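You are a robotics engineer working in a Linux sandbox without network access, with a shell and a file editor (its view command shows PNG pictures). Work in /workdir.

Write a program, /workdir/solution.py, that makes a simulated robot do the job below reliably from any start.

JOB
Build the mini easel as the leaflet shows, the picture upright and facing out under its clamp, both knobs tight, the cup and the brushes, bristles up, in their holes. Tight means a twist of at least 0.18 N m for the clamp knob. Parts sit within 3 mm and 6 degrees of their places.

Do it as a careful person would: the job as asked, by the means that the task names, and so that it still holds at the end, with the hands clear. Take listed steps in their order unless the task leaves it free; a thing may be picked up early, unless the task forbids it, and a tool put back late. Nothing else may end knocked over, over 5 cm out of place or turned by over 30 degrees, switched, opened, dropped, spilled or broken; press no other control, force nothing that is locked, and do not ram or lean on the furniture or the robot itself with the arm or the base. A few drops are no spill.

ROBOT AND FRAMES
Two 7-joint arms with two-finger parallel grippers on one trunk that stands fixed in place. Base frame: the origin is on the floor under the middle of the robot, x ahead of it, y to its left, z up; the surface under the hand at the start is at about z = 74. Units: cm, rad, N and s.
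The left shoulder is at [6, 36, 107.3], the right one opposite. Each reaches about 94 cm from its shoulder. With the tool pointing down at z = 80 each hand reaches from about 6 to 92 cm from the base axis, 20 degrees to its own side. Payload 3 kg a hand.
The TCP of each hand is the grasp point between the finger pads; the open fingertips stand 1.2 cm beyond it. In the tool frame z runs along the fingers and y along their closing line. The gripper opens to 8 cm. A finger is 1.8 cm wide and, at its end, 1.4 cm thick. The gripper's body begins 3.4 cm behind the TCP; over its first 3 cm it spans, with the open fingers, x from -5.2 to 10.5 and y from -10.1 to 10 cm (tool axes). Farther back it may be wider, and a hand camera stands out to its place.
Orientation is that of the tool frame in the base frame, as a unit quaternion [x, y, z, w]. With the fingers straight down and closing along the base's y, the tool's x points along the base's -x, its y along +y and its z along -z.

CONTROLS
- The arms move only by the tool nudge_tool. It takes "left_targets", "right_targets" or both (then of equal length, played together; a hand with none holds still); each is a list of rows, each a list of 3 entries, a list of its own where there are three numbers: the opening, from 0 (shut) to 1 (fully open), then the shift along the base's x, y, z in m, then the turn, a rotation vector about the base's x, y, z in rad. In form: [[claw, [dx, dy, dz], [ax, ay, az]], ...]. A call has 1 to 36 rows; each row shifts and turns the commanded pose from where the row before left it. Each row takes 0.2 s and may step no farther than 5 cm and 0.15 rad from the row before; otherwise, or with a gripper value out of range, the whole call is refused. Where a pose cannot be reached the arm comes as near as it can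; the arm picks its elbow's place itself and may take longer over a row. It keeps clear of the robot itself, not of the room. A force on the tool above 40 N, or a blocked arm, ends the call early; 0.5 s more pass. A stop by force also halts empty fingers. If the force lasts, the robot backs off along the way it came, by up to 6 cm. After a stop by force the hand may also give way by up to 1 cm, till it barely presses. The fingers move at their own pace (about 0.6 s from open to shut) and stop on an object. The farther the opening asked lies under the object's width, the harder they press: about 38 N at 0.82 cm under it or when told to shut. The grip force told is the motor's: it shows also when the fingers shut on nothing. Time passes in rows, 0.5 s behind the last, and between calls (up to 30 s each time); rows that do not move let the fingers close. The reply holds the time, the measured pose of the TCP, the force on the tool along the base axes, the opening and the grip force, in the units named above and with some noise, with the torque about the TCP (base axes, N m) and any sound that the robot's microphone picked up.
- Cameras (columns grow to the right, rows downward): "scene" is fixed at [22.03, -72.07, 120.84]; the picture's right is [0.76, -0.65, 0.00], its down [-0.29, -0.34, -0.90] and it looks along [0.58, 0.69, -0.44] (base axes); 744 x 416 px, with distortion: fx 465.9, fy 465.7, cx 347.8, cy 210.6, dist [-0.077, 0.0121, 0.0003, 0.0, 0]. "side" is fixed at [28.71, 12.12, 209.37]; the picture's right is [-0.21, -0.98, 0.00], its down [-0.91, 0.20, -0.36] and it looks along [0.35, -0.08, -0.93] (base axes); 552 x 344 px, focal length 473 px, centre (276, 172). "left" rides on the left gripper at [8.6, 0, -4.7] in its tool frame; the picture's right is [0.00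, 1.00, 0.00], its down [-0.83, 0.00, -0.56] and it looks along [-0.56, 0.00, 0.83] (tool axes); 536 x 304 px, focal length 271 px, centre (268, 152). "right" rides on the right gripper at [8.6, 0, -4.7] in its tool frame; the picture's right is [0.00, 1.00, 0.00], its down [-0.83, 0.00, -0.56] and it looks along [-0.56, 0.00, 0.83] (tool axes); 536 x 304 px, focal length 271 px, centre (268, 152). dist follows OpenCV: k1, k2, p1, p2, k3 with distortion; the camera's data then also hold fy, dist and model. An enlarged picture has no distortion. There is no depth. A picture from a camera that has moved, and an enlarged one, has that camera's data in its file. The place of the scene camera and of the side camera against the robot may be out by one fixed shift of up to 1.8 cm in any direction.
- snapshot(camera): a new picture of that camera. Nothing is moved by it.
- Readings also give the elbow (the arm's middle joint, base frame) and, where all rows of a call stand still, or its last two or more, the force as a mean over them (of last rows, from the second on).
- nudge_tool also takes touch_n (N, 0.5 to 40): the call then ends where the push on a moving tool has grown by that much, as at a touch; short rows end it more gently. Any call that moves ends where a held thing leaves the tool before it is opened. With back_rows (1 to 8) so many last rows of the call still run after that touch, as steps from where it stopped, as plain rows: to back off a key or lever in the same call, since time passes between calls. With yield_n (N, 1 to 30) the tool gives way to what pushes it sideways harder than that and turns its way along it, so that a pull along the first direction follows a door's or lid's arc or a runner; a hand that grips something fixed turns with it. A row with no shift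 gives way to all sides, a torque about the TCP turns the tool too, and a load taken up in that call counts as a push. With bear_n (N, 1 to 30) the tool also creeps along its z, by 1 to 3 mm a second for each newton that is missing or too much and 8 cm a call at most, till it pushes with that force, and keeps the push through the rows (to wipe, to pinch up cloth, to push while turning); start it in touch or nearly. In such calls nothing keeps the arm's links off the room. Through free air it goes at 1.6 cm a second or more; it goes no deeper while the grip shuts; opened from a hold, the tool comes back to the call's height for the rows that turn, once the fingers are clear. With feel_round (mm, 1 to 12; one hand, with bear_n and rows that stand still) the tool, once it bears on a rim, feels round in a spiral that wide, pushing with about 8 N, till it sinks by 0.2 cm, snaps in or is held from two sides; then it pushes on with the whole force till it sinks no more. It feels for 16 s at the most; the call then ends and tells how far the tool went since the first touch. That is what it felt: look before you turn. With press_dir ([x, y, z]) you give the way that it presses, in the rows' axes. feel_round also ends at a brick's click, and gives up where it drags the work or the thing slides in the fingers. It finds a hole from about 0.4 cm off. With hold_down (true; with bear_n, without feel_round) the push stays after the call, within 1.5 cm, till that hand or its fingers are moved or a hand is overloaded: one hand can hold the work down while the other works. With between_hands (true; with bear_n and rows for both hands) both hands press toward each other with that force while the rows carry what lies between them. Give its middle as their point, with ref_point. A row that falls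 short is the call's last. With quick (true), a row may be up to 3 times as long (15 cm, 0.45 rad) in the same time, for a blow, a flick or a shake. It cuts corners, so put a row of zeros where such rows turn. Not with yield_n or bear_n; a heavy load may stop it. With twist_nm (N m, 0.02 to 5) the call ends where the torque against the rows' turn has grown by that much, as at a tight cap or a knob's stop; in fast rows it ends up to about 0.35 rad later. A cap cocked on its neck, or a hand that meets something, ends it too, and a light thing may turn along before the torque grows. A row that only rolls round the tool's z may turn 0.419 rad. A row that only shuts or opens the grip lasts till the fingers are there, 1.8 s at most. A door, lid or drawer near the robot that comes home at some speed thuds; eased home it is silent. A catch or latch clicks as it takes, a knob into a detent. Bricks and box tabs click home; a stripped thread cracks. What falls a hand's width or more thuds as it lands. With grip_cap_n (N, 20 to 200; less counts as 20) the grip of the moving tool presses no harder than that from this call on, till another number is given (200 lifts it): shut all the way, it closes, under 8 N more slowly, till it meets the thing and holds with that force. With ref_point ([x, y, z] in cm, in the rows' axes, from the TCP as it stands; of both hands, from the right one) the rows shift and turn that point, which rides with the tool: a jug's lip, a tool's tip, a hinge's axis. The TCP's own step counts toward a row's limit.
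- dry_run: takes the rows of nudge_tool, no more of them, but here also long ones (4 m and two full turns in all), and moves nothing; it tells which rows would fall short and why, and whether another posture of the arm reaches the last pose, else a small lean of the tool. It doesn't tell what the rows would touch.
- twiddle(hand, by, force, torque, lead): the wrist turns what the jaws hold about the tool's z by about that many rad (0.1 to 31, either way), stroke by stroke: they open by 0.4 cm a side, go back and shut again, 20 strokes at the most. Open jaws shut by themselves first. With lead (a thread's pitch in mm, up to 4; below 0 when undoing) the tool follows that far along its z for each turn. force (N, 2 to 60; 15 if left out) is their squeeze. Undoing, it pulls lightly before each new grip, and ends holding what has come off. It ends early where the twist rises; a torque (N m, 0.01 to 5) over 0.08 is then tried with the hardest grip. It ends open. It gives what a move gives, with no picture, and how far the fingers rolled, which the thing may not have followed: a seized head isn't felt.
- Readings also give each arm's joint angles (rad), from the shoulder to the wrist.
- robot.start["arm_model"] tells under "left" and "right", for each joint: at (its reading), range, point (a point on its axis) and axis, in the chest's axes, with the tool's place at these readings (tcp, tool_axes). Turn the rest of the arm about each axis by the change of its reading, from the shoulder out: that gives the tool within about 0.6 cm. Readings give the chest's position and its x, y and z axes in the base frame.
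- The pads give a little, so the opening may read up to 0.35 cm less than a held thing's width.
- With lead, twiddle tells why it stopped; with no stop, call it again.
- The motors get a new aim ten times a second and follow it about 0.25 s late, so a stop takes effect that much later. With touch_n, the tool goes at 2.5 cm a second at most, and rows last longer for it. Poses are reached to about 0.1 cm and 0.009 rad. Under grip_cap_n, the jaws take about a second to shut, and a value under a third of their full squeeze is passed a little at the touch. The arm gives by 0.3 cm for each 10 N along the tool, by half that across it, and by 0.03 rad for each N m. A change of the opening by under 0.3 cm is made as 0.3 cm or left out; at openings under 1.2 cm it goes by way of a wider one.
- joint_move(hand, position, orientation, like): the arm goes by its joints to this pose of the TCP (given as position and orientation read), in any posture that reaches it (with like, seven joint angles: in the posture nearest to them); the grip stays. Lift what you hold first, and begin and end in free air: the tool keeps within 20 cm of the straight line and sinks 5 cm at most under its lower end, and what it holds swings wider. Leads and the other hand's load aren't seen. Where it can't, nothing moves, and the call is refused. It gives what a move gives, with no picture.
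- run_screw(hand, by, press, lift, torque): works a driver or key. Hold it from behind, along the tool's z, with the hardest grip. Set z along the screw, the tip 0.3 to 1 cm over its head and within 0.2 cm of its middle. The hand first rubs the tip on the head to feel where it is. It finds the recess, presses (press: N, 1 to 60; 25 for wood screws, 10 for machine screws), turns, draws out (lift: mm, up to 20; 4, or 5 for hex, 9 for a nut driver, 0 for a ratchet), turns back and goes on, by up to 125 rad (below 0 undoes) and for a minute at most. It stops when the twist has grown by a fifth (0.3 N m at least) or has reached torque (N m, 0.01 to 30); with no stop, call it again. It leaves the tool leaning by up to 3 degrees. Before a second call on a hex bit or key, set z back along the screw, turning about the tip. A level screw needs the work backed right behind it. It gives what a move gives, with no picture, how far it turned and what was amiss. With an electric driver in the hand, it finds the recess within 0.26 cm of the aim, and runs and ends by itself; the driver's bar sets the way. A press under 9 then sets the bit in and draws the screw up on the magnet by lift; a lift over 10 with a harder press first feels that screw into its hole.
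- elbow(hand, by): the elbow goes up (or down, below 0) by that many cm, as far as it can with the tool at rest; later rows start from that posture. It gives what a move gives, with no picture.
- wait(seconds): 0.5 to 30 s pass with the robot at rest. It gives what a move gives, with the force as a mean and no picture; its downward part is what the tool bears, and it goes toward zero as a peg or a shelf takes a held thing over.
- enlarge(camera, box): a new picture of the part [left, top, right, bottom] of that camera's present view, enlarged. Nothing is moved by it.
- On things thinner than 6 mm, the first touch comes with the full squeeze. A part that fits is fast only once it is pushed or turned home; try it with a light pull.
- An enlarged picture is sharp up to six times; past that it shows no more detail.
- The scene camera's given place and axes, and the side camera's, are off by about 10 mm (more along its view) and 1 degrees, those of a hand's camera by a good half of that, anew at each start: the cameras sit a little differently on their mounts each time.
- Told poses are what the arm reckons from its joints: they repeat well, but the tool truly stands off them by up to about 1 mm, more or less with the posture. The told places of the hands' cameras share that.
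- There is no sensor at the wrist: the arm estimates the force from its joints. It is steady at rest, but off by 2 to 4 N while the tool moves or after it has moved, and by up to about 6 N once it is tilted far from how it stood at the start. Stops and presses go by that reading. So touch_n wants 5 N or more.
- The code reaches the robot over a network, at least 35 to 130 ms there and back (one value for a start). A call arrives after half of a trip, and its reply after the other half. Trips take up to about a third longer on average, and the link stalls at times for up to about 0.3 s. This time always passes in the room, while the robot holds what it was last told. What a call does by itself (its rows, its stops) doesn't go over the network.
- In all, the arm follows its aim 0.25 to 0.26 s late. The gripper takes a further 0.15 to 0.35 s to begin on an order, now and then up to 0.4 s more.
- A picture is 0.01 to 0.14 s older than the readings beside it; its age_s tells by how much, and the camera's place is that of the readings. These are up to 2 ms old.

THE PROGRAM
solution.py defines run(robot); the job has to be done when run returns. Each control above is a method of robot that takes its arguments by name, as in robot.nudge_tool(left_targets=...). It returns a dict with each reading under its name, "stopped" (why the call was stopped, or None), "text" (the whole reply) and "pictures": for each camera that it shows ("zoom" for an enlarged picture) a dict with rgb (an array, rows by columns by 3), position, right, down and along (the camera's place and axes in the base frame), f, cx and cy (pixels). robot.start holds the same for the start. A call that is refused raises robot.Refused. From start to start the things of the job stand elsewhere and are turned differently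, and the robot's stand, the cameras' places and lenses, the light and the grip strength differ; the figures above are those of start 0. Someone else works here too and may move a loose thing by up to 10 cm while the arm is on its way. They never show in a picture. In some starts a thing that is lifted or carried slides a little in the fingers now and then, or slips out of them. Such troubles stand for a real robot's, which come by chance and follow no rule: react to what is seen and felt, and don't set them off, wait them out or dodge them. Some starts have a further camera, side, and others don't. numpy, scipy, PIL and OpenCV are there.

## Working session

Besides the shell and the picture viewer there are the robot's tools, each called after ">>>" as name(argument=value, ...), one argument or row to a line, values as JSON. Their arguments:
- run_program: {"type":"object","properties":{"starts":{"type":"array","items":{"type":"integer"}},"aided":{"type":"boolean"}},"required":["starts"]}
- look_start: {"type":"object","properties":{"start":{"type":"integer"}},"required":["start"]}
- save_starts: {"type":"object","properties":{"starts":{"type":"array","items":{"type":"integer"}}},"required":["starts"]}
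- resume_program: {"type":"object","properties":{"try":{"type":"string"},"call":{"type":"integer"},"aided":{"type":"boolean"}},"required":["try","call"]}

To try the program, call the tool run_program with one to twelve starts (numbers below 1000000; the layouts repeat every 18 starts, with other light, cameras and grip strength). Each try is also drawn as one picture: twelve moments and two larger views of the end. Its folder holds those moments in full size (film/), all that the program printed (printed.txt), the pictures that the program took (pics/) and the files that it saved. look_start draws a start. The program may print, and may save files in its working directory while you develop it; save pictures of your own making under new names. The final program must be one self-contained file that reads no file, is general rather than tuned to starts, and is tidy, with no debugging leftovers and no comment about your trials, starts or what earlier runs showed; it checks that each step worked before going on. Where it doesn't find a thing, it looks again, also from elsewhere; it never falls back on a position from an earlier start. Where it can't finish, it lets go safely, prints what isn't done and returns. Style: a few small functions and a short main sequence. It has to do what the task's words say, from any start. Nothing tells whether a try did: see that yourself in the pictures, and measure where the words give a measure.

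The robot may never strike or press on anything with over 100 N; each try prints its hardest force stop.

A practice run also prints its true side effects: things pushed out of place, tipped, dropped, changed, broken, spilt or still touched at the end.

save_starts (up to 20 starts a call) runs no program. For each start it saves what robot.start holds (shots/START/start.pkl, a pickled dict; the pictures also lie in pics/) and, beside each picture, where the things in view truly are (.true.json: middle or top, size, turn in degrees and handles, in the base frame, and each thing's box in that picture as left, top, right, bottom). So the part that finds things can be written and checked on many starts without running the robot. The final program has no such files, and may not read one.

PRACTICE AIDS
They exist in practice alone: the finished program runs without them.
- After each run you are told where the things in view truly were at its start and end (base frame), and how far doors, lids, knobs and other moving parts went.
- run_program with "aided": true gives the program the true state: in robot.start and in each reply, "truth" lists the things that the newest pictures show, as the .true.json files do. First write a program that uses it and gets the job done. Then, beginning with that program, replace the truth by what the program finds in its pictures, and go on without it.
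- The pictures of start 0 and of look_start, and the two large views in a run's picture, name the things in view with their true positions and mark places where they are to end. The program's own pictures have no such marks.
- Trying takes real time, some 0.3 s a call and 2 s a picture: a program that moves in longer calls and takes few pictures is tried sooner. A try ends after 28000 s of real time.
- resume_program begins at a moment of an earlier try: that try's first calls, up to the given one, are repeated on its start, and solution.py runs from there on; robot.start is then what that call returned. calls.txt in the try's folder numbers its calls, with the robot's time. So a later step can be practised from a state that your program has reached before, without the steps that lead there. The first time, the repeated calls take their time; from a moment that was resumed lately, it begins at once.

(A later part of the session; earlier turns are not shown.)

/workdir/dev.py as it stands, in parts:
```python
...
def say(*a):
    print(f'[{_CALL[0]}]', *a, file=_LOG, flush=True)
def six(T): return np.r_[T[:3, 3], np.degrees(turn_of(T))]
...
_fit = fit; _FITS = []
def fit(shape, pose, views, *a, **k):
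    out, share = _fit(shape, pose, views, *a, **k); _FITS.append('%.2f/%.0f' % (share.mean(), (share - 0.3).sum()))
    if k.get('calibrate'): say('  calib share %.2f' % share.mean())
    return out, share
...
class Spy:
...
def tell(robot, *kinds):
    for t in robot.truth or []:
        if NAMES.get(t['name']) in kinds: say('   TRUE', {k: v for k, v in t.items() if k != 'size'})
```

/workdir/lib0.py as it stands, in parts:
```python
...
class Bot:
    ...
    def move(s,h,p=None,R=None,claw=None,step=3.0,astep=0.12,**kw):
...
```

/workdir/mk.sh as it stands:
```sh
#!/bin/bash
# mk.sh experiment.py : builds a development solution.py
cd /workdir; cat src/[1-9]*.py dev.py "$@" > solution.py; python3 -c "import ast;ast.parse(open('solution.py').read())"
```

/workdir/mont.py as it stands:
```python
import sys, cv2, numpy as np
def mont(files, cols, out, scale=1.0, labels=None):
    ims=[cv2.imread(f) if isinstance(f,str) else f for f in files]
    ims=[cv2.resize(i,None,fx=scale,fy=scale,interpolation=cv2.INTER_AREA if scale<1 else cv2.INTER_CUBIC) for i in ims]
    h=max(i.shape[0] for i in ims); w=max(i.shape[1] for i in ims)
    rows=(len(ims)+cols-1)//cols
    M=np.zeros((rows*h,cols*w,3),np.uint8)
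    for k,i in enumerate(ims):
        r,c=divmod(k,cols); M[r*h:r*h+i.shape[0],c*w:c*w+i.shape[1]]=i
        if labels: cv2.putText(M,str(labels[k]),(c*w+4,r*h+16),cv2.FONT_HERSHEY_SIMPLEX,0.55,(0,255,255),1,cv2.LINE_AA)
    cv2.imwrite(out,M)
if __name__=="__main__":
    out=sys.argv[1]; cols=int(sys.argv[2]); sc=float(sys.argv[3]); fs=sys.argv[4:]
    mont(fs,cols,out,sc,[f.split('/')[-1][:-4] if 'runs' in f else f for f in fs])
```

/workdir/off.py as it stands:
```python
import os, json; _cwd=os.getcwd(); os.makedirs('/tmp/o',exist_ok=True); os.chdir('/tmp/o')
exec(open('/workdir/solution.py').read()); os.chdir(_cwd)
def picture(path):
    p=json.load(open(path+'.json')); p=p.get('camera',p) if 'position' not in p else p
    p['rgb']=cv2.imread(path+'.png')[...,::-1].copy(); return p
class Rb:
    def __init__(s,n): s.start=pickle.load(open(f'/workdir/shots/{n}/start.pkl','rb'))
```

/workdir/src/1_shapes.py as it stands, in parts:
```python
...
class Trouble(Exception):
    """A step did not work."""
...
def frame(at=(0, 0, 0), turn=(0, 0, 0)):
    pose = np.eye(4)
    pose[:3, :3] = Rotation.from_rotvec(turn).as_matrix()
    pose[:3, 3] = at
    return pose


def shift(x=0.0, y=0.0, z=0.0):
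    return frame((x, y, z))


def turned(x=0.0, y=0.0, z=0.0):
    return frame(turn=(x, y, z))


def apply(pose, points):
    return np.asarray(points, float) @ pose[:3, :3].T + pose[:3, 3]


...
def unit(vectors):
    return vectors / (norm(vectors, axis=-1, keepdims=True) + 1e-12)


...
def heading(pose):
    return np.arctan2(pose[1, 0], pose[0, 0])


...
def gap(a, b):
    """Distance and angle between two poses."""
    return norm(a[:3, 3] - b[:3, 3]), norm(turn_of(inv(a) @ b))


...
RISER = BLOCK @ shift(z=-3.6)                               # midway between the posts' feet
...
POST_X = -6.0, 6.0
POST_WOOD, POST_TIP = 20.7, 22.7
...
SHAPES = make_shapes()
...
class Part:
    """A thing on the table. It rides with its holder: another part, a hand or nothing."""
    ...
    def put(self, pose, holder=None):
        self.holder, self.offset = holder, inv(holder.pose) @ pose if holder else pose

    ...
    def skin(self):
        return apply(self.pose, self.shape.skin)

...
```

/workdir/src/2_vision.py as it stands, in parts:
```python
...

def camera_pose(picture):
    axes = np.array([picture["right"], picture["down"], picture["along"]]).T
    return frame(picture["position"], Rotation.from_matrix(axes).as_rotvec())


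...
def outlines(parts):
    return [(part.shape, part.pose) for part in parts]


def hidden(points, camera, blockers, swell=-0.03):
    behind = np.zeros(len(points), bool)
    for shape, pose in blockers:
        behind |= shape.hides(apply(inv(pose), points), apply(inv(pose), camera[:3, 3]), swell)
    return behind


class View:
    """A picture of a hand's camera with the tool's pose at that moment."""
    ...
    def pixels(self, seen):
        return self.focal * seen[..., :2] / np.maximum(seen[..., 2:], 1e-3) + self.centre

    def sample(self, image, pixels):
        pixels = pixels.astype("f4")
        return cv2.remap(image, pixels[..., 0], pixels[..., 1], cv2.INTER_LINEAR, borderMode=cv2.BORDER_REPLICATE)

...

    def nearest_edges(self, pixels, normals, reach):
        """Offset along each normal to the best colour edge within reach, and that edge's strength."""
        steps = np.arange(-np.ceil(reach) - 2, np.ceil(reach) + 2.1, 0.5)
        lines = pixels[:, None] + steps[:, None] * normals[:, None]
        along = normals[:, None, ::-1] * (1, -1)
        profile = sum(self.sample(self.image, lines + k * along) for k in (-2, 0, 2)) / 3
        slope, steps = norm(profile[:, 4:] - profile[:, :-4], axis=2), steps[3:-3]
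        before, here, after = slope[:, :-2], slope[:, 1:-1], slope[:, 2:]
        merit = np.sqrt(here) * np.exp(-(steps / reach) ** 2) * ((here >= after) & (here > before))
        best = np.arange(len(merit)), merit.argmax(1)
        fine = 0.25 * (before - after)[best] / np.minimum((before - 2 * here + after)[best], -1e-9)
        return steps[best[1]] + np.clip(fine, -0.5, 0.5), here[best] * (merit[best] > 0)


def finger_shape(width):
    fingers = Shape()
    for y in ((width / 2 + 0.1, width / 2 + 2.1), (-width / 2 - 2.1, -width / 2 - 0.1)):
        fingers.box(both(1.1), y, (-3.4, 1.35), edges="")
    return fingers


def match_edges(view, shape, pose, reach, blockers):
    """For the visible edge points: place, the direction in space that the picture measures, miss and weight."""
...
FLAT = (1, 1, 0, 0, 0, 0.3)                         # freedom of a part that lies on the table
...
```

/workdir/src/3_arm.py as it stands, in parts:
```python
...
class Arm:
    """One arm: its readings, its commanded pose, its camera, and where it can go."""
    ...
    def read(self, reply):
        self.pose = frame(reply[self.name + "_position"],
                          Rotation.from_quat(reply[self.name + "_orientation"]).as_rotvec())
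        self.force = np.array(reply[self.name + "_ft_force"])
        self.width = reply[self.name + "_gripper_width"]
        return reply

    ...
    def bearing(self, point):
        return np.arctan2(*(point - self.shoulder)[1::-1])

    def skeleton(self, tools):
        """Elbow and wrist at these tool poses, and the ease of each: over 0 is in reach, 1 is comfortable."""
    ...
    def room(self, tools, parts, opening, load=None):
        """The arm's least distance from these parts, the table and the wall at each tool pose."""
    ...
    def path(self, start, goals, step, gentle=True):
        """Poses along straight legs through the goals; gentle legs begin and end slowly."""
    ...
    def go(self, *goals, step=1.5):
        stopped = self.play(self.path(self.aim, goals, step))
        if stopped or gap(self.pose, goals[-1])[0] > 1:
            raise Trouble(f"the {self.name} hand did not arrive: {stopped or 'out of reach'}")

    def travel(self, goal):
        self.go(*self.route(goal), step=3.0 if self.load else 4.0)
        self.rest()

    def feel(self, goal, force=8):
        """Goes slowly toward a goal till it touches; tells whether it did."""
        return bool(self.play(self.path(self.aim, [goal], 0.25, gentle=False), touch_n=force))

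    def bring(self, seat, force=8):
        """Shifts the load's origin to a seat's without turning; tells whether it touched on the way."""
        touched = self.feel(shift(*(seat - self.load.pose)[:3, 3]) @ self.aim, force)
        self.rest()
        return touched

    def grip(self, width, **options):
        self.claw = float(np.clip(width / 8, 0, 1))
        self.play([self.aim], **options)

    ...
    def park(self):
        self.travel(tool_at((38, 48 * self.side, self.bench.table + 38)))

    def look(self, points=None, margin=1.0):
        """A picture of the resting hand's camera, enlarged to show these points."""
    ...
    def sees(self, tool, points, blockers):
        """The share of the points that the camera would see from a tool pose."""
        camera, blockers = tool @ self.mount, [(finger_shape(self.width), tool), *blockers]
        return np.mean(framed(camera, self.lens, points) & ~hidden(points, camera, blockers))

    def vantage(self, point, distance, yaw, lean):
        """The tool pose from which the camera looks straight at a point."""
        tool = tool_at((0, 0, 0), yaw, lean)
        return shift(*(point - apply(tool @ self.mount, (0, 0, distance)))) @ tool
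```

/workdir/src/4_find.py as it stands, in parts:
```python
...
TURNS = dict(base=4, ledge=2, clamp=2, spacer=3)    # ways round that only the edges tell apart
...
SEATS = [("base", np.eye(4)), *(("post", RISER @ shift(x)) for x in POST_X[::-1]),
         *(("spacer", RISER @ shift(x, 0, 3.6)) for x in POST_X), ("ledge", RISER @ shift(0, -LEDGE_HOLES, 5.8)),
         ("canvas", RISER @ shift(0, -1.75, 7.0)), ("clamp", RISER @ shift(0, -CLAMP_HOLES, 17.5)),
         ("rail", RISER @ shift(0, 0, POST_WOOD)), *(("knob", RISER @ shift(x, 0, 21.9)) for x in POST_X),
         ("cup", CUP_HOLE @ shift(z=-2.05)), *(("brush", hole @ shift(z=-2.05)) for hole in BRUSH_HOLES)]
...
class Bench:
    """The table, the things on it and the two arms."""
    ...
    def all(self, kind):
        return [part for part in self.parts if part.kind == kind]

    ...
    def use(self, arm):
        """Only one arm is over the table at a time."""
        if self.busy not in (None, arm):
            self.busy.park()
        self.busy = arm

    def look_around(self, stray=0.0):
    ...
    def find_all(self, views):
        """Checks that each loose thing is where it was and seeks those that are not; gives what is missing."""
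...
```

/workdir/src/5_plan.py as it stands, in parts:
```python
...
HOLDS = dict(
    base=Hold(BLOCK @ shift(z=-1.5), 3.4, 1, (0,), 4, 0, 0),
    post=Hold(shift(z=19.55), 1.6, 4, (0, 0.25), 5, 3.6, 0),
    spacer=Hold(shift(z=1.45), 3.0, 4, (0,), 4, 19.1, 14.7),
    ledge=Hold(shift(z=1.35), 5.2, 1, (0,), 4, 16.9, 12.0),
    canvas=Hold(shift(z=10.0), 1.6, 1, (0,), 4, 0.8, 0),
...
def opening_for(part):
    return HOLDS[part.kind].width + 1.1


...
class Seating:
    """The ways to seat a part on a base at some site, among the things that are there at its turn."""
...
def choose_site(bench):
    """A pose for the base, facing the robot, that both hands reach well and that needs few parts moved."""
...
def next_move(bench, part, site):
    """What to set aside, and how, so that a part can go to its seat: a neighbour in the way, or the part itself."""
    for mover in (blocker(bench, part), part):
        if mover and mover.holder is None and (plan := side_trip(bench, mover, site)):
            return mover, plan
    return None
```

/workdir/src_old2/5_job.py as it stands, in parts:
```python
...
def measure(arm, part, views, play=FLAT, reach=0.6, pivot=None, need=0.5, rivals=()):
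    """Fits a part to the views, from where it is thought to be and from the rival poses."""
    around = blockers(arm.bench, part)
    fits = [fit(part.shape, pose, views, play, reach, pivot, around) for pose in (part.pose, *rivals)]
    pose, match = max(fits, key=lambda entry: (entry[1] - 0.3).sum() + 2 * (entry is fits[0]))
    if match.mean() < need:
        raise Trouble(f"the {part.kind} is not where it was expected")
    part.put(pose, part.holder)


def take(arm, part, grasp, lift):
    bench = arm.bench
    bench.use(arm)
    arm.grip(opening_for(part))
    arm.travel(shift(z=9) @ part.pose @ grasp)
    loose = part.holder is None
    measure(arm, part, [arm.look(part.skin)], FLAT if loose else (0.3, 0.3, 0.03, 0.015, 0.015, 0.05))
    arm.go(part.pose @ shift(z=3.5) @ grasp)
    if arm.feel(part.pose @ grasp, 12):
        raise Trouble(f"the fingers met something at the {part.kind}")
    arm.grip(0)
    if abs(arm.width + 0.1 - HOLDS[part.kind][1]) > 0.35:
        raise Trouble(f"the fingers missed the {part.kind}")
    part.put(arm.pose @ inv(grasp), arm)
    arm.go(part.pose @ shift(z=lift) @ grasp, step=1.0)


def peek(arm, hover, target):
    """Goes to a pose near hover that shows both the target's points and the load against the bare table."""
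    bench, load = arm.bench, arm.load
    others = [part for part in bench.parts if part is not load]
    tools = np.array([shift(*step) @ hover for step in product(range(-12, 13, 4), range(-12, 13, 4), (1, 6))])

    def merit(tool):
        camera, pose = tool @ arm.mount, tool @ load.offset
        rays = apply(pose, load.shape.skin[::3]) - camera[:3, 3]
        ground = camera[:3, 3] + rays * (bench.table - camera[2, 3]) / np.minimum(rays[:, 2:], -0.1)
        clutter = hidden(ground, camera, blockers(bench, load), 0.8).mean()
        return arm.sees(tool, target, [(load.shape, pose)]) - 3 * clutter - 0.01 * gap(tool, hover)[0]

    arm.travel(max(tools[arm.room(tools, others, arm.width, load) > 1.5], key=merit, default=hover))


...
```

View /workdir/start0/pics/000_scene.png

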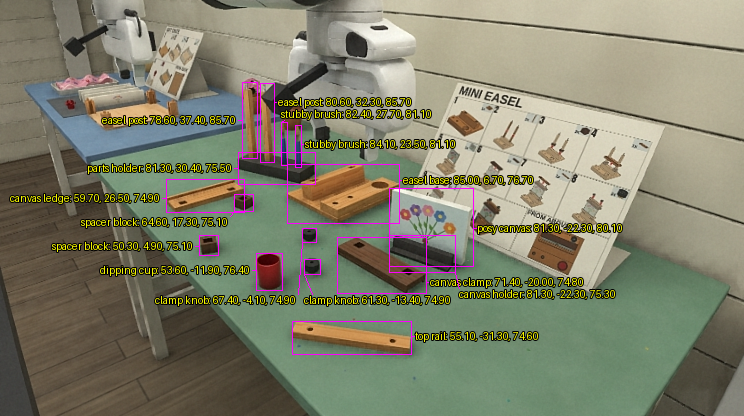

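```bash
cd /workdir && cat > src/6_measure.py <<'EOF'


# ---------------------------------------------------------------- measuring

WOBBLE = (0.02, 0.02, 0.03, 0.02, 0.02, 0.02)       # freedom of a post in its socket
RATTLE = (0.3, 0.3, 0.03, 0.015, 0.015, 0.05)       # and of a part in the rack or the stand
ASPECTS = (0, 0), (0, -0.45), (1.5, 0), (1.5, -0.45), (2.0, 0), (-0.7, -0.2)


def measure(arm, part, views, play=FLAT, reach=0.6, pivot=None, need=0.5, rivals=()):
    """Fits a part to the views, from where it is thought to be and from the rival poses."""
    around = outlines(arm.bench.others(part))
    fits = [fit(part.shape, pose, views, play, reach, pivot, around) for pose in (part.pose, *rivals)]
    pose, match = max(fits, key=lambda entry: (entry[1] - 0.3).sum() + 2 * (entry is fits[0]))
    if match.mean() < need:
        raise Trouble(f"the {part.kind} is not where it was expected")
    part.put(pose, part.holder)


def vantages(arm, point, distance, aspects):
    """For these yaws and leans, the tool poses that look at a point and have room."""
    tools = np.array([arm.vantage(point, distance, yaw, lean) for yaw, lean in aspects])
    return tools[(arm.room(tools, arm.bench.parts, arm.width) > 2) & (arm.skeleton(tools)[2] > 0.3)]


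def calibrate(arm, parts):
    """Finds how the camera sits on its hand by looking from several sides at the handiest of these parts."""
    def tour(part):
        middle = part.skin.mean(0)
        return vantages(arm, middle, 32, [(arm.bearing(middle) / 2 - arm.side * yaw, lean) for yaw, lean in ASPECTS])

    arm.bench.use(arm)
    part, views = max(parts, key=lambda part: len(tour(part))), []
    for tool in tour(part):
        arm.travel(tool)
        views.append(arm.look(part.skin, 1.5))
    pose, mount, around = part.pose, arm.mount, outlines(arm.bench.others(part))
    for reach in (1.2, 0.4):
        pose, match = fit(part.shape, pose, views, (1, 1, 0.1, 0, 0, 0.1), reach, None, around, calibrate=True)
    if match.mean() < 0.6:
        arm.mount = mount
        raise Trouble(f"the views of the {part.kind} do not agree")
    part.put(shift(z=arm.bench.table - pose[2, 3]) @ pose)


def standing_posts(bench):
    return sorted((post for post in bench.all("post") if post.holder is bench.base), key=lambda post: post.offset[0, 3])


def on_posts(part):
    return part.kind not in ("base", "post", "cup", "brush")


def post_tops(bench):
    return np.vstack([apply(post.pose, [(0, 0, z) for z in (14, 17, 19, 21, POST_TIP)]) for post in standing_posts(bench)])


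def sight(arm, part):
    """Measures the base, and for a part that goes on the posts, how these lean in their sockets."""
    bench = arm.bench
    measure(arm, bench.base, [arm.look(bench.base.skin)], need=0.4)
    if on_posts(part):
        view = arm.look(post_tops(bench))
        for post in standing_posts(bench):
            measure(arm, post, [view], WOBBLE, 0.5, post.pose @ shift(z=1.0), 0.2)


def seat_of(bench, part):
    """Where a part goes, on the base or along the posts as they stand."""
    if not on_posts(part):
        return bench.base.pose @ part.seat
    x, y, z = (inv(RISER) @ part.seat)[:3, 3]
    left, right = (apply(post.pose, [(0, 0, 0), (0, 0, POST_WOOD)]) for post in standing_posts(bench))
    foot, top = left + (right - left) * (x - POST_X[0]) / np.ptp(POST_X)
    up = unit(top - foot)
    back = unit(np.cross(up, right[1] - left[1]))
    return np.vstack([np.c_[np.cross(back, up), back, up, foot], (0, 0, 0, 1)]) @ shift(0, y, z)


def peek(arm, hover, target):
    """Goes to a pose near hover that shows both the target's points and the load against the bare table."""
    bench, load = arm.bench, arm.load
    others = bench.others(load)
    tools = np.array([shift(*step) @ hover for step in product(range(-12, 13, 4), range(-12, 13, 4), (1, 6))])

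    def merit(tool):
        camera, pose = tool @ arm.mount, tool @ load.offset
        rays = apply(pose, load.shape.skin[::3]) - camera[:3, 3]
        ground = camera[:3, 3] + rays * (bench.table - camera[2, 3]) / np.minimum(rays[:, 2:], -0.1)
        clutter = hidden(ground, camera, outlines(others), 0.8).mean()
        return arm.sees(tool, target, [(load.shape, pose)]) - 3 * clutter - 0.01 * gap(tool, hover)[0]

    arm.travel(max(tools[arm.room(tools, others, arm.width, load) > 1.5], key=merit, default=hover))


def grasp_of(arm):
    """Measures how the load sits between the pads; gives the tool's pose in the load's frame."""
    part = arm.load
    views = [arm.look(points, 0.8) for points in (part.skin, part.skin[part.shape.skin[:, 2] < 2])]
    slid = [shift(z=-drop) @ part.pose for drop in np.arange(0.5, 3.1, 0.5)]
    play = 0.2, 0.02, 0.15, 0.004, 0.3 / max(4, part.shape.skin[:, 2].max()), 0.006
    measure(arm, part, views, play, 0.4, arm.pose, 0.3, slid)
    return inv(part.offset)
EOF
cat > src/7_job.py <<'EOF'


# ---------------------------------------------------------------- handling

def take(part, plan):
    """Looks at a part from close by, grips it and lifts it free."""
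    arm, grasp, hold = plan.arm, plan.grasp, HOLDS[part.kind]
    arm.bench.use(arm)
    part.put(plan.start, part.holder)
    arm.grip(opening_for(part))
    arm.travel(shift(z=9) @ part.pose @ grasp)
    flipped = [part.pose @ turned(z=pi)] * (TURNS.get(part.kind) == 2)
    measure(arm, part, [arm.look(part.skin)], RATTLE if part.holder else FLAT, rivals=flipped)
    if gap(part.pose, plan.start)[1] > 0.5:
        raise Trouble(f"the {part.kind} lies the other way round")
    arm.go(part.pose @ shift(z=4) @ grasp)
    if arm.feel(part.pose @ grasp, 12):
        raise Trouble(f"the fingers met something at the {part.kind}")
    arm.grip(0)
    if abs(arm.width + 0.1 - hold.width) > 0.35:
        raise Trouble(f"the fingers missed the {part.kind}")
    part.put(arm.pose @ inv(grasp), arm)
    arm.go(part.pose @ shift(z=hold.lift) @ grasp, step=1.0)


def let_go(arm, pose, holder=None):
    """Leaves the load at a pose and draws the hand back along it."""
    part = arm.load
    part.put(pose, holder)
    arm.grip(opening_for(part))
    arm.go(pose @ shift(z=7) @ inv(pose) @ arm.aim)


def set_down(arm, spot):
    """Lowers the load onto the table."""
    part = arm.load
    arm.travel(shift(z=5) @ spot @ inv(part.offset))
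    grasp = grasp_of(arm)
    arm.go(shift(z=1.5) @ spot @ grasp)
    arm.bring(shift(z=-0.4) @ spot)
    if (part.pose - spot)[2, 3] > 0.4:
        raise Trouble(f"the {part.kind} came down on something")
    let_go(arm, spot)


def insert(arm, twin):
    """One try at putting the load into its seat; tells whether it went deep enough to be let go."""
    bench, part = arm.bench, arm.load
    hold = HOLDS[part.kind]
    before = shift(0, -2.5 * (part.kind == "canvas"), hold.entry + 2) @ twin
    target = post_tops(bench) if on_posts(part) else apply(bench.base.pose, bench.base.shape.edge[::12])
    peek(arm, seat_of(bench, part) @ before @ inv(part.offset), target)
    sight(arm, part)
    grasp, seat = grasp_of(arm), seat_of(bench, part)
    arm.travel(seat @ before @ grasp)
    for height in (hold.entry + 0.9, hold.entry + 0.4, hold.release or -0.5):
        if arm.bring(seat @ shift(z=height)):
            break
    if (inv(seat) @ part.pose)[2, 3] < hold.release + 0.4:
        return True
    arm.bring(seat @ shift(z=hold.entry + 2), 25)
    return False


def mount(part, plan):
    """Takes a part and leaves it in its seat."""
    arm, bench = plan.arm, plan.arm.bench
    twin = inv(bench.base.pose @ part.seat @ shift(z=HOLDS[part.kind].release)) @ plan.goal
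    take(part, plan)
    if not any(insert(arm, twin) for _ in range(4)):
        raise Trouble(f"the {part.kind} does not go in")
    let_go(arm, seat_of(bench, part) @ twin, bench.base)


def make_way(bench, part, site):
    """Sets things aside till a part can go straight to its seat; gives the plan for that, or None."""
    for _ in range(4):
        if plan := Seating(bench, part, site).plan(part.pose):
            return plan
        if not (move := next_move(bench, part, site)):
            break
        take(*move)
        set_down(move[1].arm, move[1].goal)
    return None


# ---------------------------------------------------------------- the job

def survey(bench):
    views = bench.look_around()
    for _ in range(2):
        if not (missing := bench.find_all(views)):
            return views
        views += bench.look_around(stray=1.0)
    raise Trouble(f"the {missing[0].kind} cannot be found")


def prepare(bench):
    for arm in bench.arms:
        arm.go(shift(z=bench.table + 38 - arm.pose[2, 3]) @ arm.pose)
    bench.arms[1].park()
    views = survey(bench)
    for arm in bench.arms[::-1]:
        calibrate(arm, bench.all("base") + bench.all("ledge") + bench.all("clamp") + bench.all("rail"))
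    bench.find_all(views)
    for kind in ("spacer", "knob"):
        left, right = bench.all(kind)
        left.offset, right.offset = sorted((left.offset, right.offset), key=lambda pose: -pose[1, 3])


def place_base(bench):
    site = choose_site(bench)
    for part in bench.job[1:]:
        if part.holder is None:
            make_way(bench, part, site)
    plan = make_way(bench, bench.base, site)
    take(bench.base, plan)
    set_down(plan.arm, site)
    for arm in sorted(bench.arms, key=lambda arm: arm is not bench.busy):
        calibrate(arm, [bench.base])


def install(bench, part):
    if not (plan := make_way(bench, part, bench.base.pose)):
        raise Trouble(f"no hand can bring the {part.kind} to its place")
    mount(part, plan)


def run(robot):
    bench = Bench(robot)
    prepare(bench)
    place_base(bench)
    for part in bench.job[1:]:
        install(bench, part)
EOF
python3 - <<'EOF'
import re
s=open('/workdir/dev.py').read()
s+='''
SCENE = {}; ROBOT = [None]
def scene_zoom(P, rad, cam='scene'):
    p = SCENE[cam]
    v = apply(inv(camera_pose(p)), P); u = p['f'] * v[:2] / v[2] + [p['cx'], p['cy']]; h = p['f'] * rad / v[2]
    size = np.array(p['size']); half = np.array([h * size[0] / size[1], h]); u = np.clip(u, half, size - half)
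    return ROBOT[0].enlarge(camera=cam, box=np.r_[u - half, u + half].tolist())['pictures']['zoom']['rgb']
def snap(name, P, rad): cv2.imwrite(f'z{_CALL[0]:04d}_{name}.jpg', scene_zoom(P, rad)[..., ::-1])
def save(bench, name):
    everything = bench.parts + bench.arms
    pickle.dump(dict(scene=SCENE, call=_CALL[0], n=_N[0], arms=[{k: v for k, v in a.__dict__.items() if k not in ('robot', 'bench')} for a in bench.arms], busy=bench.arms.index(bench.busy),
        rest={k: v for k, v in bench.__dict__.items() if k not in ('job', 'fixtures', 'parts', 'base', 'arms', 'busy')},
        parts=[(p.kind, p.offset, everything.index(p.holder) if p.holder else None) for p in bench.parts]), open(name + '.pkl', 'wb')); say('SAVED', name)
def restore(robot, path):
    d = pickle.load(open(path, 'rb')); SCENE.update(d['scene']); _CALL[0], _N[0] = d['call'], d['n']; ROBOT[0] = robot
    b = Bench.__new__(Bench); b.__dict__.update(d['rest']); b.arms = []
    for a in d['arms']:
        arm = Arm.__new__(Arm); arm.__dict__.update(a); arm.robot, arm.bench = robot, b; b.arms.append(arm)
    b.job = [Part(k, seat=s) for k, s in SEATS]; b.fixtures = [Part(k) for k in ('rack', 'stand', 'leaflet')]; b.parts = b.job + b.fixtures; b.base = b.job[0]
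    b.busy = b.arms[d['busy']]
    for p, (k, offset, h) in zip(b.parts, d['parts']): p.offset, p.holder = offset, None if h is None else (b.parts + b.arms)[h]
    return b
def hook(name, before=None, after=None):
    owner, _, attr = name.rpartition('.'); space = globals()[owner] if owner else None
    f = getattr(space, attr) if owner else globals()[name]
    def g(*a, **k):
        if before: before(*a, **k)
        r = f(*a, **k)
        if after: after(r, *a, **k)
        return r
    setattr(space, attr, g) if owner else globals().__setitem__(name, g)
def traced(f):
    def g(robot):
        robot = ROBOT[0] = Spy(robot)
        if 'scene' in robot.start['pictures']:
            p = robot.start['pictures']['scene']; SCENE['scene'] = dict({k: v for k, v in p.items() if k != 'rgb'}, size=p['rgb'].shape[1::-1])
        try: f(robot)
        except Exception:
            say(traceback.format_exc()); print(traceback.format_exc()[-300:])
    return g
hook('take', lambda part, plan: say('TAKE', part.kind, plan.arm.name, 'merit %.2f' % plan.merit, 'from', six(plan.start)[[0, 1, 5]], 'to', six(plan.goal)[[0, 1, 5]], 'grasp', plan.grasp[:3, 3]),
     lambda r, part, plan: say('  width', plan.arm.width, 'F', plan.arm.force))
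hook('calibrate', None, lambda r, arm, parts: say('  mount', arm.name, six(inv(arm.told_mount) @ arm.mount)))
hook('Arm.bring', None, lambda r, arm, seat, *a: say('  bring', 'TOUCH' if r else '', six(inv(seat) @ arm.load.pose), 'F', arm.force))
hook('Bench.find_all', None, lambda r, b, v: say('found', [(p.kind, *p.pose[:2, 3].round(1).tolist(), round(np.degrees(heading(p.pose)))) for p in b.parts if p.holder is None], 'missing', [p.kind for p in r]))
hook('sight', None, lambda r, arm, part: on_posts(part) and say('  tips', *[apply(inv(RISER) @ p.offset, (0, 0, POST_TIP)) for p in standing_posts(arm.bench)]))
hook('place_base', lambda b: save(b, 's0'))
hook('install', lambda b, part: save(b, 's%d' % b.job.index(part)), lambda r, b, part: (snap(part.kind, apply(b.base.pose, (0, 2, 13)), 15), tell(ROBOT[0], part.kind)))
'''
open('/workdir/dev.py','w').write(s)
EOF
cat > x10.py <<'EOF'
@traced
def run(robot):
    bench = Bench(robot)
    prepare(bench)
    place_base(bench)
    for part in bench.job[1:9]:
        install(bench, part)
    save(bench, 's9')
EOF
./mk.sh x10.py
```

```text
(no output)
```

>>> run_program(
  starts=[0],
  aided=true,
)

```text
start 0: the program ran to its end; ended at 132 s after 80 calls; force stops 0; side effects: none; picture: runs/027_start0/film.png
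truly, at the start (base frame, cm): easel base middle [85.0, 6.7, 76.7], turned 4.0 degrees; easel post middle [78.6, 37.4, 85.7], turned -68.0 degrees; spacer block middle [50.3, 4.9, 75.1], turned 69.0 degrees; stubby brush middle [82.4, 27.7, 81.1], turned -68.0 degrees; easel post middle [80.6, 32.3, 85.7], turned -68.0 degrees; spacer block middle [64.6, 17.3, 75.1], turned -166.0 degrees; stubby brush middle [84.1, 23.5, 81.1], turned -68.0 degrees; canvas ledge middle [59.7, 26.5, 74.9], turned 179.0 degrees; posy canvas middle [81.3, -22.3, 80.1], turned -74.0 degrees; canvas clamp middle [71.4, -20.0, 74.8], turned -87.0 degrees; top rail middle [55.1, -31.3, 74.6], turned -51.0 degrees; dipping cup middle [53.6, -11.9, 76.4], turned -126.0 degrees; clamp knob middle [61.3, -13.4, 74.9], turned 86.0 degrees; clamp knob middle [67.4, -4.1, 74.9], turned 20.0 degrees; canvas holder middle [81.3, -22.3, 75.3], turned -74.0 degrees; parts holder middle [81.3, 30.4, 75.5], turned -68.0 degrees
truly, at the end (base frame, cm): easel base middle [85.0, 6.7, 76.7], turned 4.0 degrees; easel post middle [78.6, 37.4, 85.7], turned -68.0 degrees; spacer block middle [50.3, 4.9, 75.1], turned 69.0 degrees; stubby brush middle [82.4, 27.7, 81.1], turned -68.0 degrees; easel post middle [80.6, 32.3, 85.7], turned -68.0 degrees; spacer block middle [64.6, 17.3, 75.1], turned -166.0 degrees; stubby brush middle [84.1, 23.5, 81.1], turned -68.0 degrees; canvas ledge middle [59.7, 26.5, 74.9], turned 179.0 degrees; posy canvas middle [81.3, -22.3, 80.1], turned -74.0 degrees; canvas clamp middle [71.4, -20.0, 74.8], turned -87.0 degrees; top rail middle [55.1, -31.3, 74.6], turned -51.0 degrees; dipping cup middle [53.6, -11.9, 76.4], turned -126.0 degrees; clamp knob middle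 [61.3, -13.4, 74.9], turned 86.0 degrees; clamp knob middle [67.4, -4.1, 74.9], turned 20.0 degrees; parts holder middle [81.3, 30.4, 75.5], turned -68.0 degrees
^^^^^^^^^^^^^^^^^^^^^^^^^^^^^^^^^^^^^^^^^^^^^^^^^^^^^^^^^^^^^^^^^^^^^^^^^^^^^
  File "solution.py", line 1206, in g
    r = f(*a, **k)
  File "solution.py", line 934, in calibrate
    raise Trouble(f"the views of the {part.kind} do not agree")
<run_path>.Trouble: the views of the ledge do not agree
```

```bash
cd /workdir && cut -c1-420 runs/027_start0/log.txt | head -30; ls runs/027_start0 runs/027_start0/pics | head -60
```

```text
[42] found [('base', 85.8, 5.9, 4), ('spacer', 51.2, 4.2, 68), ('spacer', 65.7, 16.9, -75), ('ledge', 60.4, 25.9, 179), ('clamp', 71.9, -19.5, -87), ('rail', 55.8, -30.6, -51), ('knob', 67.9, -3.6, -68), ('knob', 61.8, -13.0, -68), ('cup', 54.5, -12.4, 180), ('rack', 82.6, 30.1, -69), ('stand', 81.9, -21.8, -75), ('leaflet', 93.4, -27.7, -89)] missing []
[60]   calib share 0.83
[60]   calib share 0.83
[60]   mount right [-0.41 -0.27  0.2   0.32 -0.13 -0.07]
[80]   calib share 0.49
[80]   calib share 0.53
[80] Traceback (most recent call last):
  File "solution.py", line 1215, in g
    try: f(robot)
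         ~^^^^^^^
  File "solution.py", line 1230, in run
    prepare(bench)
    ~~~~~~~^^^^^^^
  File "solution.py", line 1099, in prepare
    calibrate(arm, bench.all("base") + bench.all("ledge") + bench.all("clamp") + bench.all("rail"))
    ~~~~~~~~~^^^^^^^^^^^^^^^^^^^^^^^^^^^^^^^^^^^^^^^^^^^^^^^^^^^^^^^^^^^^^^^^^^^^^^^^^^^^^^^^^^^^^^
  File "solution.py", line 1206, in g
    r = f(*a, **k)
  File "solution.py", line 934, in calibrate
    raise Trouble(f"the views of the {part.kind} do not agree")
<run_path>.Trouble: the views of the ledge do not agree

runs/027_start0:
calls.txt
film
film.png
log.txt
pics
printed.txt
solution.py

runs/027_start0/pics:
000_left.json
000_left.png
000_right.json
000_right.png
000_scene.json
000_scene.png
000_side.json
000_side.png
008_left.json
008_left.png
012_left.json
012_left.png
015_left.json
015_left.png
019_left.json
019_left.png
022_left.json
022_left.png
026_left.json
026_left.png
032_right.json
032_right.png
036_right.json
036_right.png
039_right.json
039_right.png
043_right.json
043_right.png
046_right.json
046_right.png
050_right.json
050_right.png
054_zoom.json
054_zoom.png
057_zoom.json
057_zoom.png
061_zoom.json
061_zoom.png
064_zoom.json
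064_zoom.png
068_zoom.json
068_zoom.png
072_zoom.json
072_zoom.png
078_zoom.json
078_zoom.png
082_zoom.json
082_zoom.png
086_zoom.json
086_zoom.png
```

```bash
cd /workdir && ls runs/027_start0/pics | tail -8; python3 mont.py view/a.png 3 0.8 runs/027_start0/pics/0{78,82,86}_zoom.png $(ls runs/027_start0/pics/*_zoom.png | tail -3)
```

```text
086_zoom.json
086_zoom.png
089_zoom.json
089_zoom.png
093_zoom.json
093_zoom.png
097_zoom.json
097_zoom.png
```

View /workdir/view/a.png

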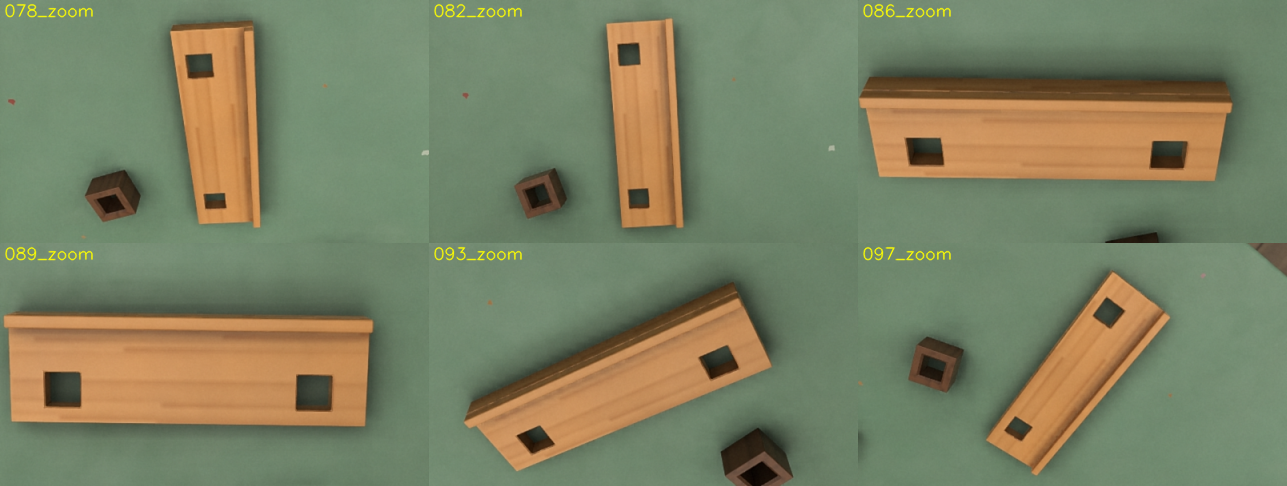

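```bash
cd /workdir && cat t6.py; cat > t10.py <<'EOF'
exec(open('off.py').read()); import glob
b=Bench(Rb(0)); L,R=b.arms
def view_of(arm,path):
    p=picture(path[:-4]); arm.pose=camera_pose(p)@inv(arm.told_mount); return View(arm,p)
files=sorted(glob.glob('runs/027_start0/pics/*_zoom.png'))
dice=np.random.default_rng(1)
for arm,fs,kind,true in ((R,files[:6],'rail',frame((55.1,-31.3,74),(0,0,np.radians(-51)))),(L,files[6:],'ledge',frame((59.7,26.5,74),(0,0,np.radians(179))))):
    views=[view_of(arm,f) for f in fs]; out=[]
    if arm is R:
        from_true=[(k,t) for k,t in (('clamp',frame((71.4,-20,74),(0,0,np.radians(-87)))),(kind,true))]
        kind,true=min(from_true,key=lambda e: norm(apply(inv(views[0].camera),e[1][:3,3])[:2]))
    t0=time.time()
    for k in range(12):
        arm.mount=arm.told_mount@(frame(dice.normal(0,0.3,3),dice.normal(0,0.005,3)) if k else np.eye(4))
        pose=shift(*dice.normal(0,0.5,2))@true@turned(z=dice.normal(0,0.015))
        for reach in (1.5,0.4): pose,match=_fit(SHAPES[kind],pose,views,(1,1,0.1,0,0,0.1),reach,None,(),calibrate=True)
        out.append('%.2f'%match.mean())
    print(kind,out,six(inv(arm.told_mount)@arm.mount),six(pose),time.time()-t0)
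EOF
python3 t10.py
```

```text
exec(open('off.py').read())
import glob,time
def load(n):
    d=pickle.load(open(glob.glob(f'/workdir/runs/02[12]_start{n}/survey.pkl')[0],'rb'))
    class R: start=d['start']
    b=Bench(R); views=[]
    for name,p,pose in d['views']:
        a=b.arms[name=='right']; a.pose=pose; views.append(View(a,p))
    return d,b,views
if __name__=='__main__':
  _ref=Survey.refine; LOG={}
  def ref(s,part,*a):
      r=_ref(s,part,*a); LOG.setdefault(id(part),[]).append(r[1]); return r
  Survey.refine=ref
  for n in map(int,sys.argv[1:]):
    d,b,views=load(n); T=true_poses(d['truth']); T['leaflet']=[p@shift(y=-9.65) for p in T['leaflet']]; t0=time.time(); LOG.clear()
    miss=b.find_all(views); out=[]
    for p in b.parts:
        if p.kind in ('post','brush'): continue
        tr=min(T[p.kind],key=lambda q:gap(q,p.pose)[0]); sym=HOLDS[p.kind][2] if p.kind in HOLDS else 1
        out.append('%s %s %.1f %.0f'%(p.kind[:3],'/'.join('%.0f'%(100*x) for x in sorted(LOG.get(id(p),[0,0])[1:])[::-1][:2]),gap(tr,p.pose)[0],0 if sym>9 else np.degrees(wrap(sym*(heading(tr)-heading(p.pose)))/sym)))
    c=b.all('canvas')[0].pose
    print(n,'%.0fs'%(time.time()-t0),'w%.0f bl%.2f'%(b.wall,blooms(views,c)),[p.kind for p in miss],'|'.join(out))
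    cv2.imwrite(f'/tmp/bare{n}.png',np.clip(b.bare*25,0,255)[::-1,::-1].astype('u1'))
    pickle.dump(dict(bare=b.bare,wall=b.wall,poses=[p.pose for p in b.parts]),open(f'/workdir/runs/found{n}.pkl','wb'))
rail ['0.83', '0.83', '0.83', '0.83', '0.43', '0.83', '0.83', '0.83', '0.83', '0.83', '0.83', '0.83'] [-0.51 -0.23  0.08  0.29 -0.09 -0.13] [ 55.19 -31.33  74.07   0.    -0.   -51.21] 1.612133264541626
ledge ['0.94', '0.94', '0.53', '0.51', '0.94', '0.94', '0.94', '0.53', '0.44', '0.38', '0.53', '0.53'] [-0.06  0.22  0.38  0.55 -0.38  0.21] [ 60.69  25.72  74.21  -0.     0.   178.35] 2.1652610301971436
```

```bash
cd /workdir && python3 - <<'EOF'
s=open('src/2_vision.py').read()
old=s[s.index('    def nearest_edges'):s.index('def finger_shape')]
new='''    def nearest_edges(self, pixels, normals, reach):
        """Offset along each normal to a colour edge within reach, and that edge's strength.

        The points first vote for a common shift, so that they don't each take the edge next to theirs.
        """
        steps = np.arange(-np.ceil(reach) - 2, np.ceil(reach) + 2.1, 0.5)
        lines = pixels[:, None] + steps[:, None] * normals[:, None]
        along = normals[:, None, ::-1] * (1, -1)
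        profile = sum(self.sample(self.image, lines + k * along) for k in (-2, 0, 2)) / 3
        slope, steps = norm(profile[:, 4:] - profile[:, :-4], axis=2), steps[3:-3]
        before, here, after = slope[:, :-2], slope[:, 1:-1], slope[:, 2:]
        rows, offsets = np.arange(len(pixels)), reach * SHIFTS @ normals.T
        support = cv2.dilate(np.sqrt(here), np.ones((1, 1 + 2 * int(reach / 5))))
        votes = support[rows, np.clip(2 * (offsets - steps[0]) + 0.5, 0, len(steps) - 1).astype(int)].sum(1)
        common = offsets[np.argmax(votes * (1 - 0.05 * norm(SHIFTS, axis=1)))]
        merit = np.sqrt(here) * np.exp(-2 * ((steps - common[:, None]) / reach) ** 2) * ((here >= after) & (here > before))
        best = rows, merit.argmax(1)
        fine = 0.25 * (before - after)[best] / np.minimum((before - 2 * here + after)[best], -1e-9)
        return steps[best[1]] + np.clip(fine, -0.5, 0.5), here[best] * (merit[best] > 0)


'''
s=s.replace(old,new).replace('''def camera_pose(picture):''','''SHIFTS = np.array([step for step in product(range(-6, 7), repeat=2) if norm(step) <= 6]) / 6


def camera_pose(picture):''',1).replace('pictures\n\nSHIFTS','pictures\n\nSHIFTS')
open('src/2_vision.py','w').write(s)
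EOF
./mk.sh x0.py; python3 t10.py
```

```text
rail ['0.83', '0.83', '0.83', '0.83', '0.83', '0.83', '0.83', '0.83', '0.83', '0.83', '0.83', '0.83'] [-0.51 -0.23  0.08  0.29 -0.09 -0.12] [ 55.19 -31.33  74.07   0.    -0.   -51.22] 1.9066762924194336
ledge ['0.94', '0.94', '0.94', '0.93', '0.94', '0.94', '0.94', '0.94', '0.94', '0.93', '0.94', '0.94'] [ 0.44 -0.54  0.18  0.48 -0.03 -0.12] [ 59.73  26.47  74.02  -0.     0.   178.79] 2.6277918815612793
```

```bash
cd /workdir && cp solution.py /tmp/sol_a.py && sed -i "s#open('/workdir/solution.py')#open(os.environ.get('SOL','/workdir/solution.py'))#" off.py && (SOL=/tmp/sol_a.py OMP_NUM_THREADS=1 nohup python3 t6.py $(seq 18 35) > /tmp/t6.out 2>&1 &) ; sleep 2; ./mk.sh x10.py
```

```text
(no output)
```

>>> run_program(
  starts=[0],
  aided=true,
)

```text
start 0: the program ran to its end; ended at 302 s after 159 calls; force stops 0; side effects: easel base is still touched; picture: runs/028_start0/film.png
truly, at the start (base frame, cm): easel base middle [85.0, 6.7, 76.7], turned 4.0 degrees; easel post middle [78.6, 37.4, 85.7], turned -68.0 degrees; spacer block middle [50.3, 4.9, 75.1], turned 69.0 degrees; stubby brush middle [82.4, 27.7, 81.1], turned -68.0 degrees; easel post middle [80.6, 32.3, 85.7], turned -68.0 degrees; spacer block middle [64.6, 17.3, 75.1], turned -166.0 degrees; stubby brush middle [84.1, 23.5, 81.1], turned -68.0 degrees; canvas ledge middle [59.7, 26.5, 74.9], turned 179.0 degrees; posy canvas middle [81.3, -22.3, 80.1], turned -74.0 degrees; canvas clamp middle [71.4, -20.0, 74.8], turned -87.0 degrees; top rail middle [55.1, -31.3, 74.6], turned -51.0 degrees; dipping cup middle [53.6, -11.9, 76.4], turned -126.0 degrees; clamp knob middle [61.3, -13.4, 74.9], turned 86.0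 degrees; clamp knob middle [67.4, -4.1, 74.9], turned 20.0 degrees; canvas holder middle [81.3, -22.3, 75.3], turned -74.0 degrees; parts holder middle [81.3, 30.4, 75.5], turned -68.0 degrees
truly, at the end (base frame, cm): easel base middle [85.0, 6.7, 76.7], turned 4.0 degrees; easel post middle [78.6, 37.4, 85.7], turned -68.0 degrees; spacer block middle [73.9, 52.0, 75.1], turned 90.0 degrees; stubby brush middle [82.4, 27.7, 81.1], turned -68.0 degrees; easel post middle [80.6, 32.3, 85.7], turned -68.0 degrees; spacer block middle [57.7, 44.0, 75.1], turned -90.0 degrees; stubby brush middle [84.1, 23.5, 81.1], turned -68.0 degrees; canvas ledge middle [59.7, 26.5, 74.9], turned 179.0 degrees; posy canvas middle [81.3, -22.3, 80.1], turned -74.0 degrees; canvas clamp middle [71.4, -20.0, 74.8], turned -87.0 degrees; top rail middle [55.1, -31.3, 74.6], turned -51.0 degrees; dipping cup middle [48.7, -20.1, 76.4], turned -122.0 degrees; clamp knob middle [74.0, -39.9, 74.9], turned 69.0 degrees; clamp knob middle [49.9, 52.0, 74.9], turned 55.0 degrees; parts holder middle [81.3, 30.4, 75.5], turned -68.0 degrees; canvas holder middle [81.3, -22.3, 75.3], turned -74.0 degrees
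ne 1122, in place_base
    take(bench.base, plan)
    ~~~~^^^^^^^^^^^^^^^^^^
  File "solution.py", line 1216, in g
    r = f(*a, **k)
  File "solution.py", line 1023, in take
    raise Trouble(f"the fingers met something at the {part.kind}")
<run_path>.Trouble: the fingers met something at the base
```

```bash
cd /workdir && cut -c1-200 runs/028_start0/log.txt | head -70; cat /tmp/t6.out | cut -c1-260
```

```text
[42] found [('base', 85.8, 5.8, 4), ('spacer', 65.7, 16.9, -75), ('spacer', 51.3, 4.2, 67), ('ledge', 60.4, 25.9, 179), ('clamp', 72.0, -20.8, -87), ('rail', 55.5, -30.9, -52), ('knob', 61.9, -14.0, -
[60]   calib share 0.83
[60]   calib share 0.83
[60]   mount right [-0.33 -0.23  0.14  0.4  -0.3   0.33]
[80]   calib share 0.95
[80]   calib share 0.95
[80]   mount left [ 0.45 -0.61  0.21  0.4   0.08 -0.63]
[80] found [('base', 85.2, 6.7, 4), ('spacer', 64.5, 17.3, -74), ('spacer', 50.4, 4.9, 69), ('ledge', 60.0, 26.5, 179), ('clamp', 71.5, -20.1, -86), ('rail', 55.3, -31.4, -52), ('knob', 61.3, -13.5, -
[80] SAVED s0
[80] TAKE spacer left merit 0.99 from [ 64.51  17.31 -74.05] to [58. 44.  0.] grasp [0.   0.   1.45]
[84]   fit#1 spacer  0.80/91 moved [ 0.15  0.03 -0.    0.   -0.   -1.26] at [64.58 17.18 74.  ]
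[88]   width 2.96 F [ 0.1 -2.5 -1. ]
[92]   fit#2 spacer held 0.13/-16 0.25/-8 0.25/-13 0.56/78 0.59/90 0.09/-63 0.21/-26 moved [ 0.25 -0.01 -1.84 -0.06  0.73  0.08] at [58.24 44.02 77.02]
[94]    > nudge_tool {'touch_n': 8} stopped in row 8 (left hand): the force on the tool changed by as much as was asked; the commanded pose now li []
[95]   bring TOUCH [0.09 0.05 0.26 0.05 0.16 0.42] F [-0.5 -1.3  1.1]
[97] TAKE spacer left merit 1.00 from [ 50.38   4.89 -21.2 ] to [74. 52.  0.] grasp [0.   0.   1.45]
[101]   fit#3 spacer  0.82/94 moved [ 0.01 -0.07 -0.    0.   -0.    0.7 ] at [50.36  4.83 74.  ]
[105]   width 2.96 F [-1.5 -0.9 -0.5]
[110]   fit#4 spacer held 1.00/64 0.32/3 0.10/-45 0.05/-76 0.13/-60 0.08/-66 0.00/-89 moved [ 0.03 -0.02  0.06 -0.04  0.13  0.16] at [74.05 51.98 79.1 ]
[112]    > nudge_tool {'touch_n': 8} stopped in row 8 (left hand): the force on the tool changed by as much as was asked; the commanded pose now li []
[113]   bring TOUCH [ 0.02  0.05  0.52 -0.04  0.01 -0.41] F [ 0.  -1.  -0.2]
[115] TAKE knob left merit 0.92 from [67.49 -4.19  3.22] to [50. 52. 36.] grasp [0.  0.  1.5]
[119]   fit#5 knob  0.92/55 moved [ 0.05  0.04  0.   -0.   -0.   -1.08] at [67.54 -4.15 74.  ]
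[123]   width 2.58 F [-0.2 -3.  -2.5]
[127]   fit#6 knob held 1.00/32 0.02/-24 0.34/6 0.32/3 0.09/-37 0.06/-37 0.04/-37 moved [ 0.04 -0.01  0.09 -0.    0.67  0.01] at [49.95 52.01 79.09]
[129]    > nudge_tool {'touch_n': 8} stopped in row 8 (left hand): the force on the tool changed by as much as was asked; the commanded pose now li []
[130]   bring TOUCH [ 0.06 -0.01  0.47  0.11 -0.09 -0.1 ] F [-0.8 -1.6 -0.4]
[132] TAKE knob right merit 0.85 from [ 61.33 -13.55   1.56] to [ 74. -40. -36.] grasp [0.  0.  1.8]
[138]   fit#7 knob  0.91/55 moved [-0.01  0.13  0.   -0.   -0.   -6.26] at [ 61.32 -13.41  74.  ]
[142]   width 2.74 F [ 2.1 -0.1 -0.1]
[146]   fit#8 knob held 0.64/35 0.18/-16 0.24/-9 0.19/-19 0.07/-41 0.04/-44 0.04/-46 moved [0.05 0.01 0.08 0.   0.59 0.01] at [ 73.96 -39.97  79.04]
[148]    > nudge_tool {'touch_n': 8} stopped in row 8 (right hand): the force on the tool changed by as much as was asked; the commanded pose now l []
[149]   bring TOUCH [-0.05 -0.01  0.44 -0.09  0.06 -0.01] F [ 0.  -0.3  1. ]
[151] TAKE base left merit 0.61 from [85.18  6.69  4.4 ] to [ 58.   4. -90.] grasp [-4.    3.16  3.93]
[157]   fit#9 base  0.86/226 moved [-0.02  0.03  0.   -0.   -0.   -0.31] at [85.15  6.72 74.  ]
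[159]    > nudge_tool {'touch_n': 12} stopped in row 10 (left hand): the force on the tool changed by as much as was asked; the commanded pose now l []
[159] Traceback (most recent call last):
  File "solution.py", line 1225, in g
    try: f(robot)
         ~^^^^^^^
  File "solution.py", line 1241, in run
    place_base(bench)
    ~~~~~~~~~~^^^^^^^
  File "solution.py", line 1216, in g
    r = f(*a, **k)
  File "solution.py", line 1122, in place_base
    take(bench.base, plan)
    ~~~~^^^^^^^^^^^^^^^^^^
  File "solution.py", line 1216, in g
    r = f(*a, **k)
  File "solution.py", line 1023, in take
    raise Trouble(f"the fingers met something at the {part.kind}")
<run_path>.Trouble: the fingers met something at the base
```

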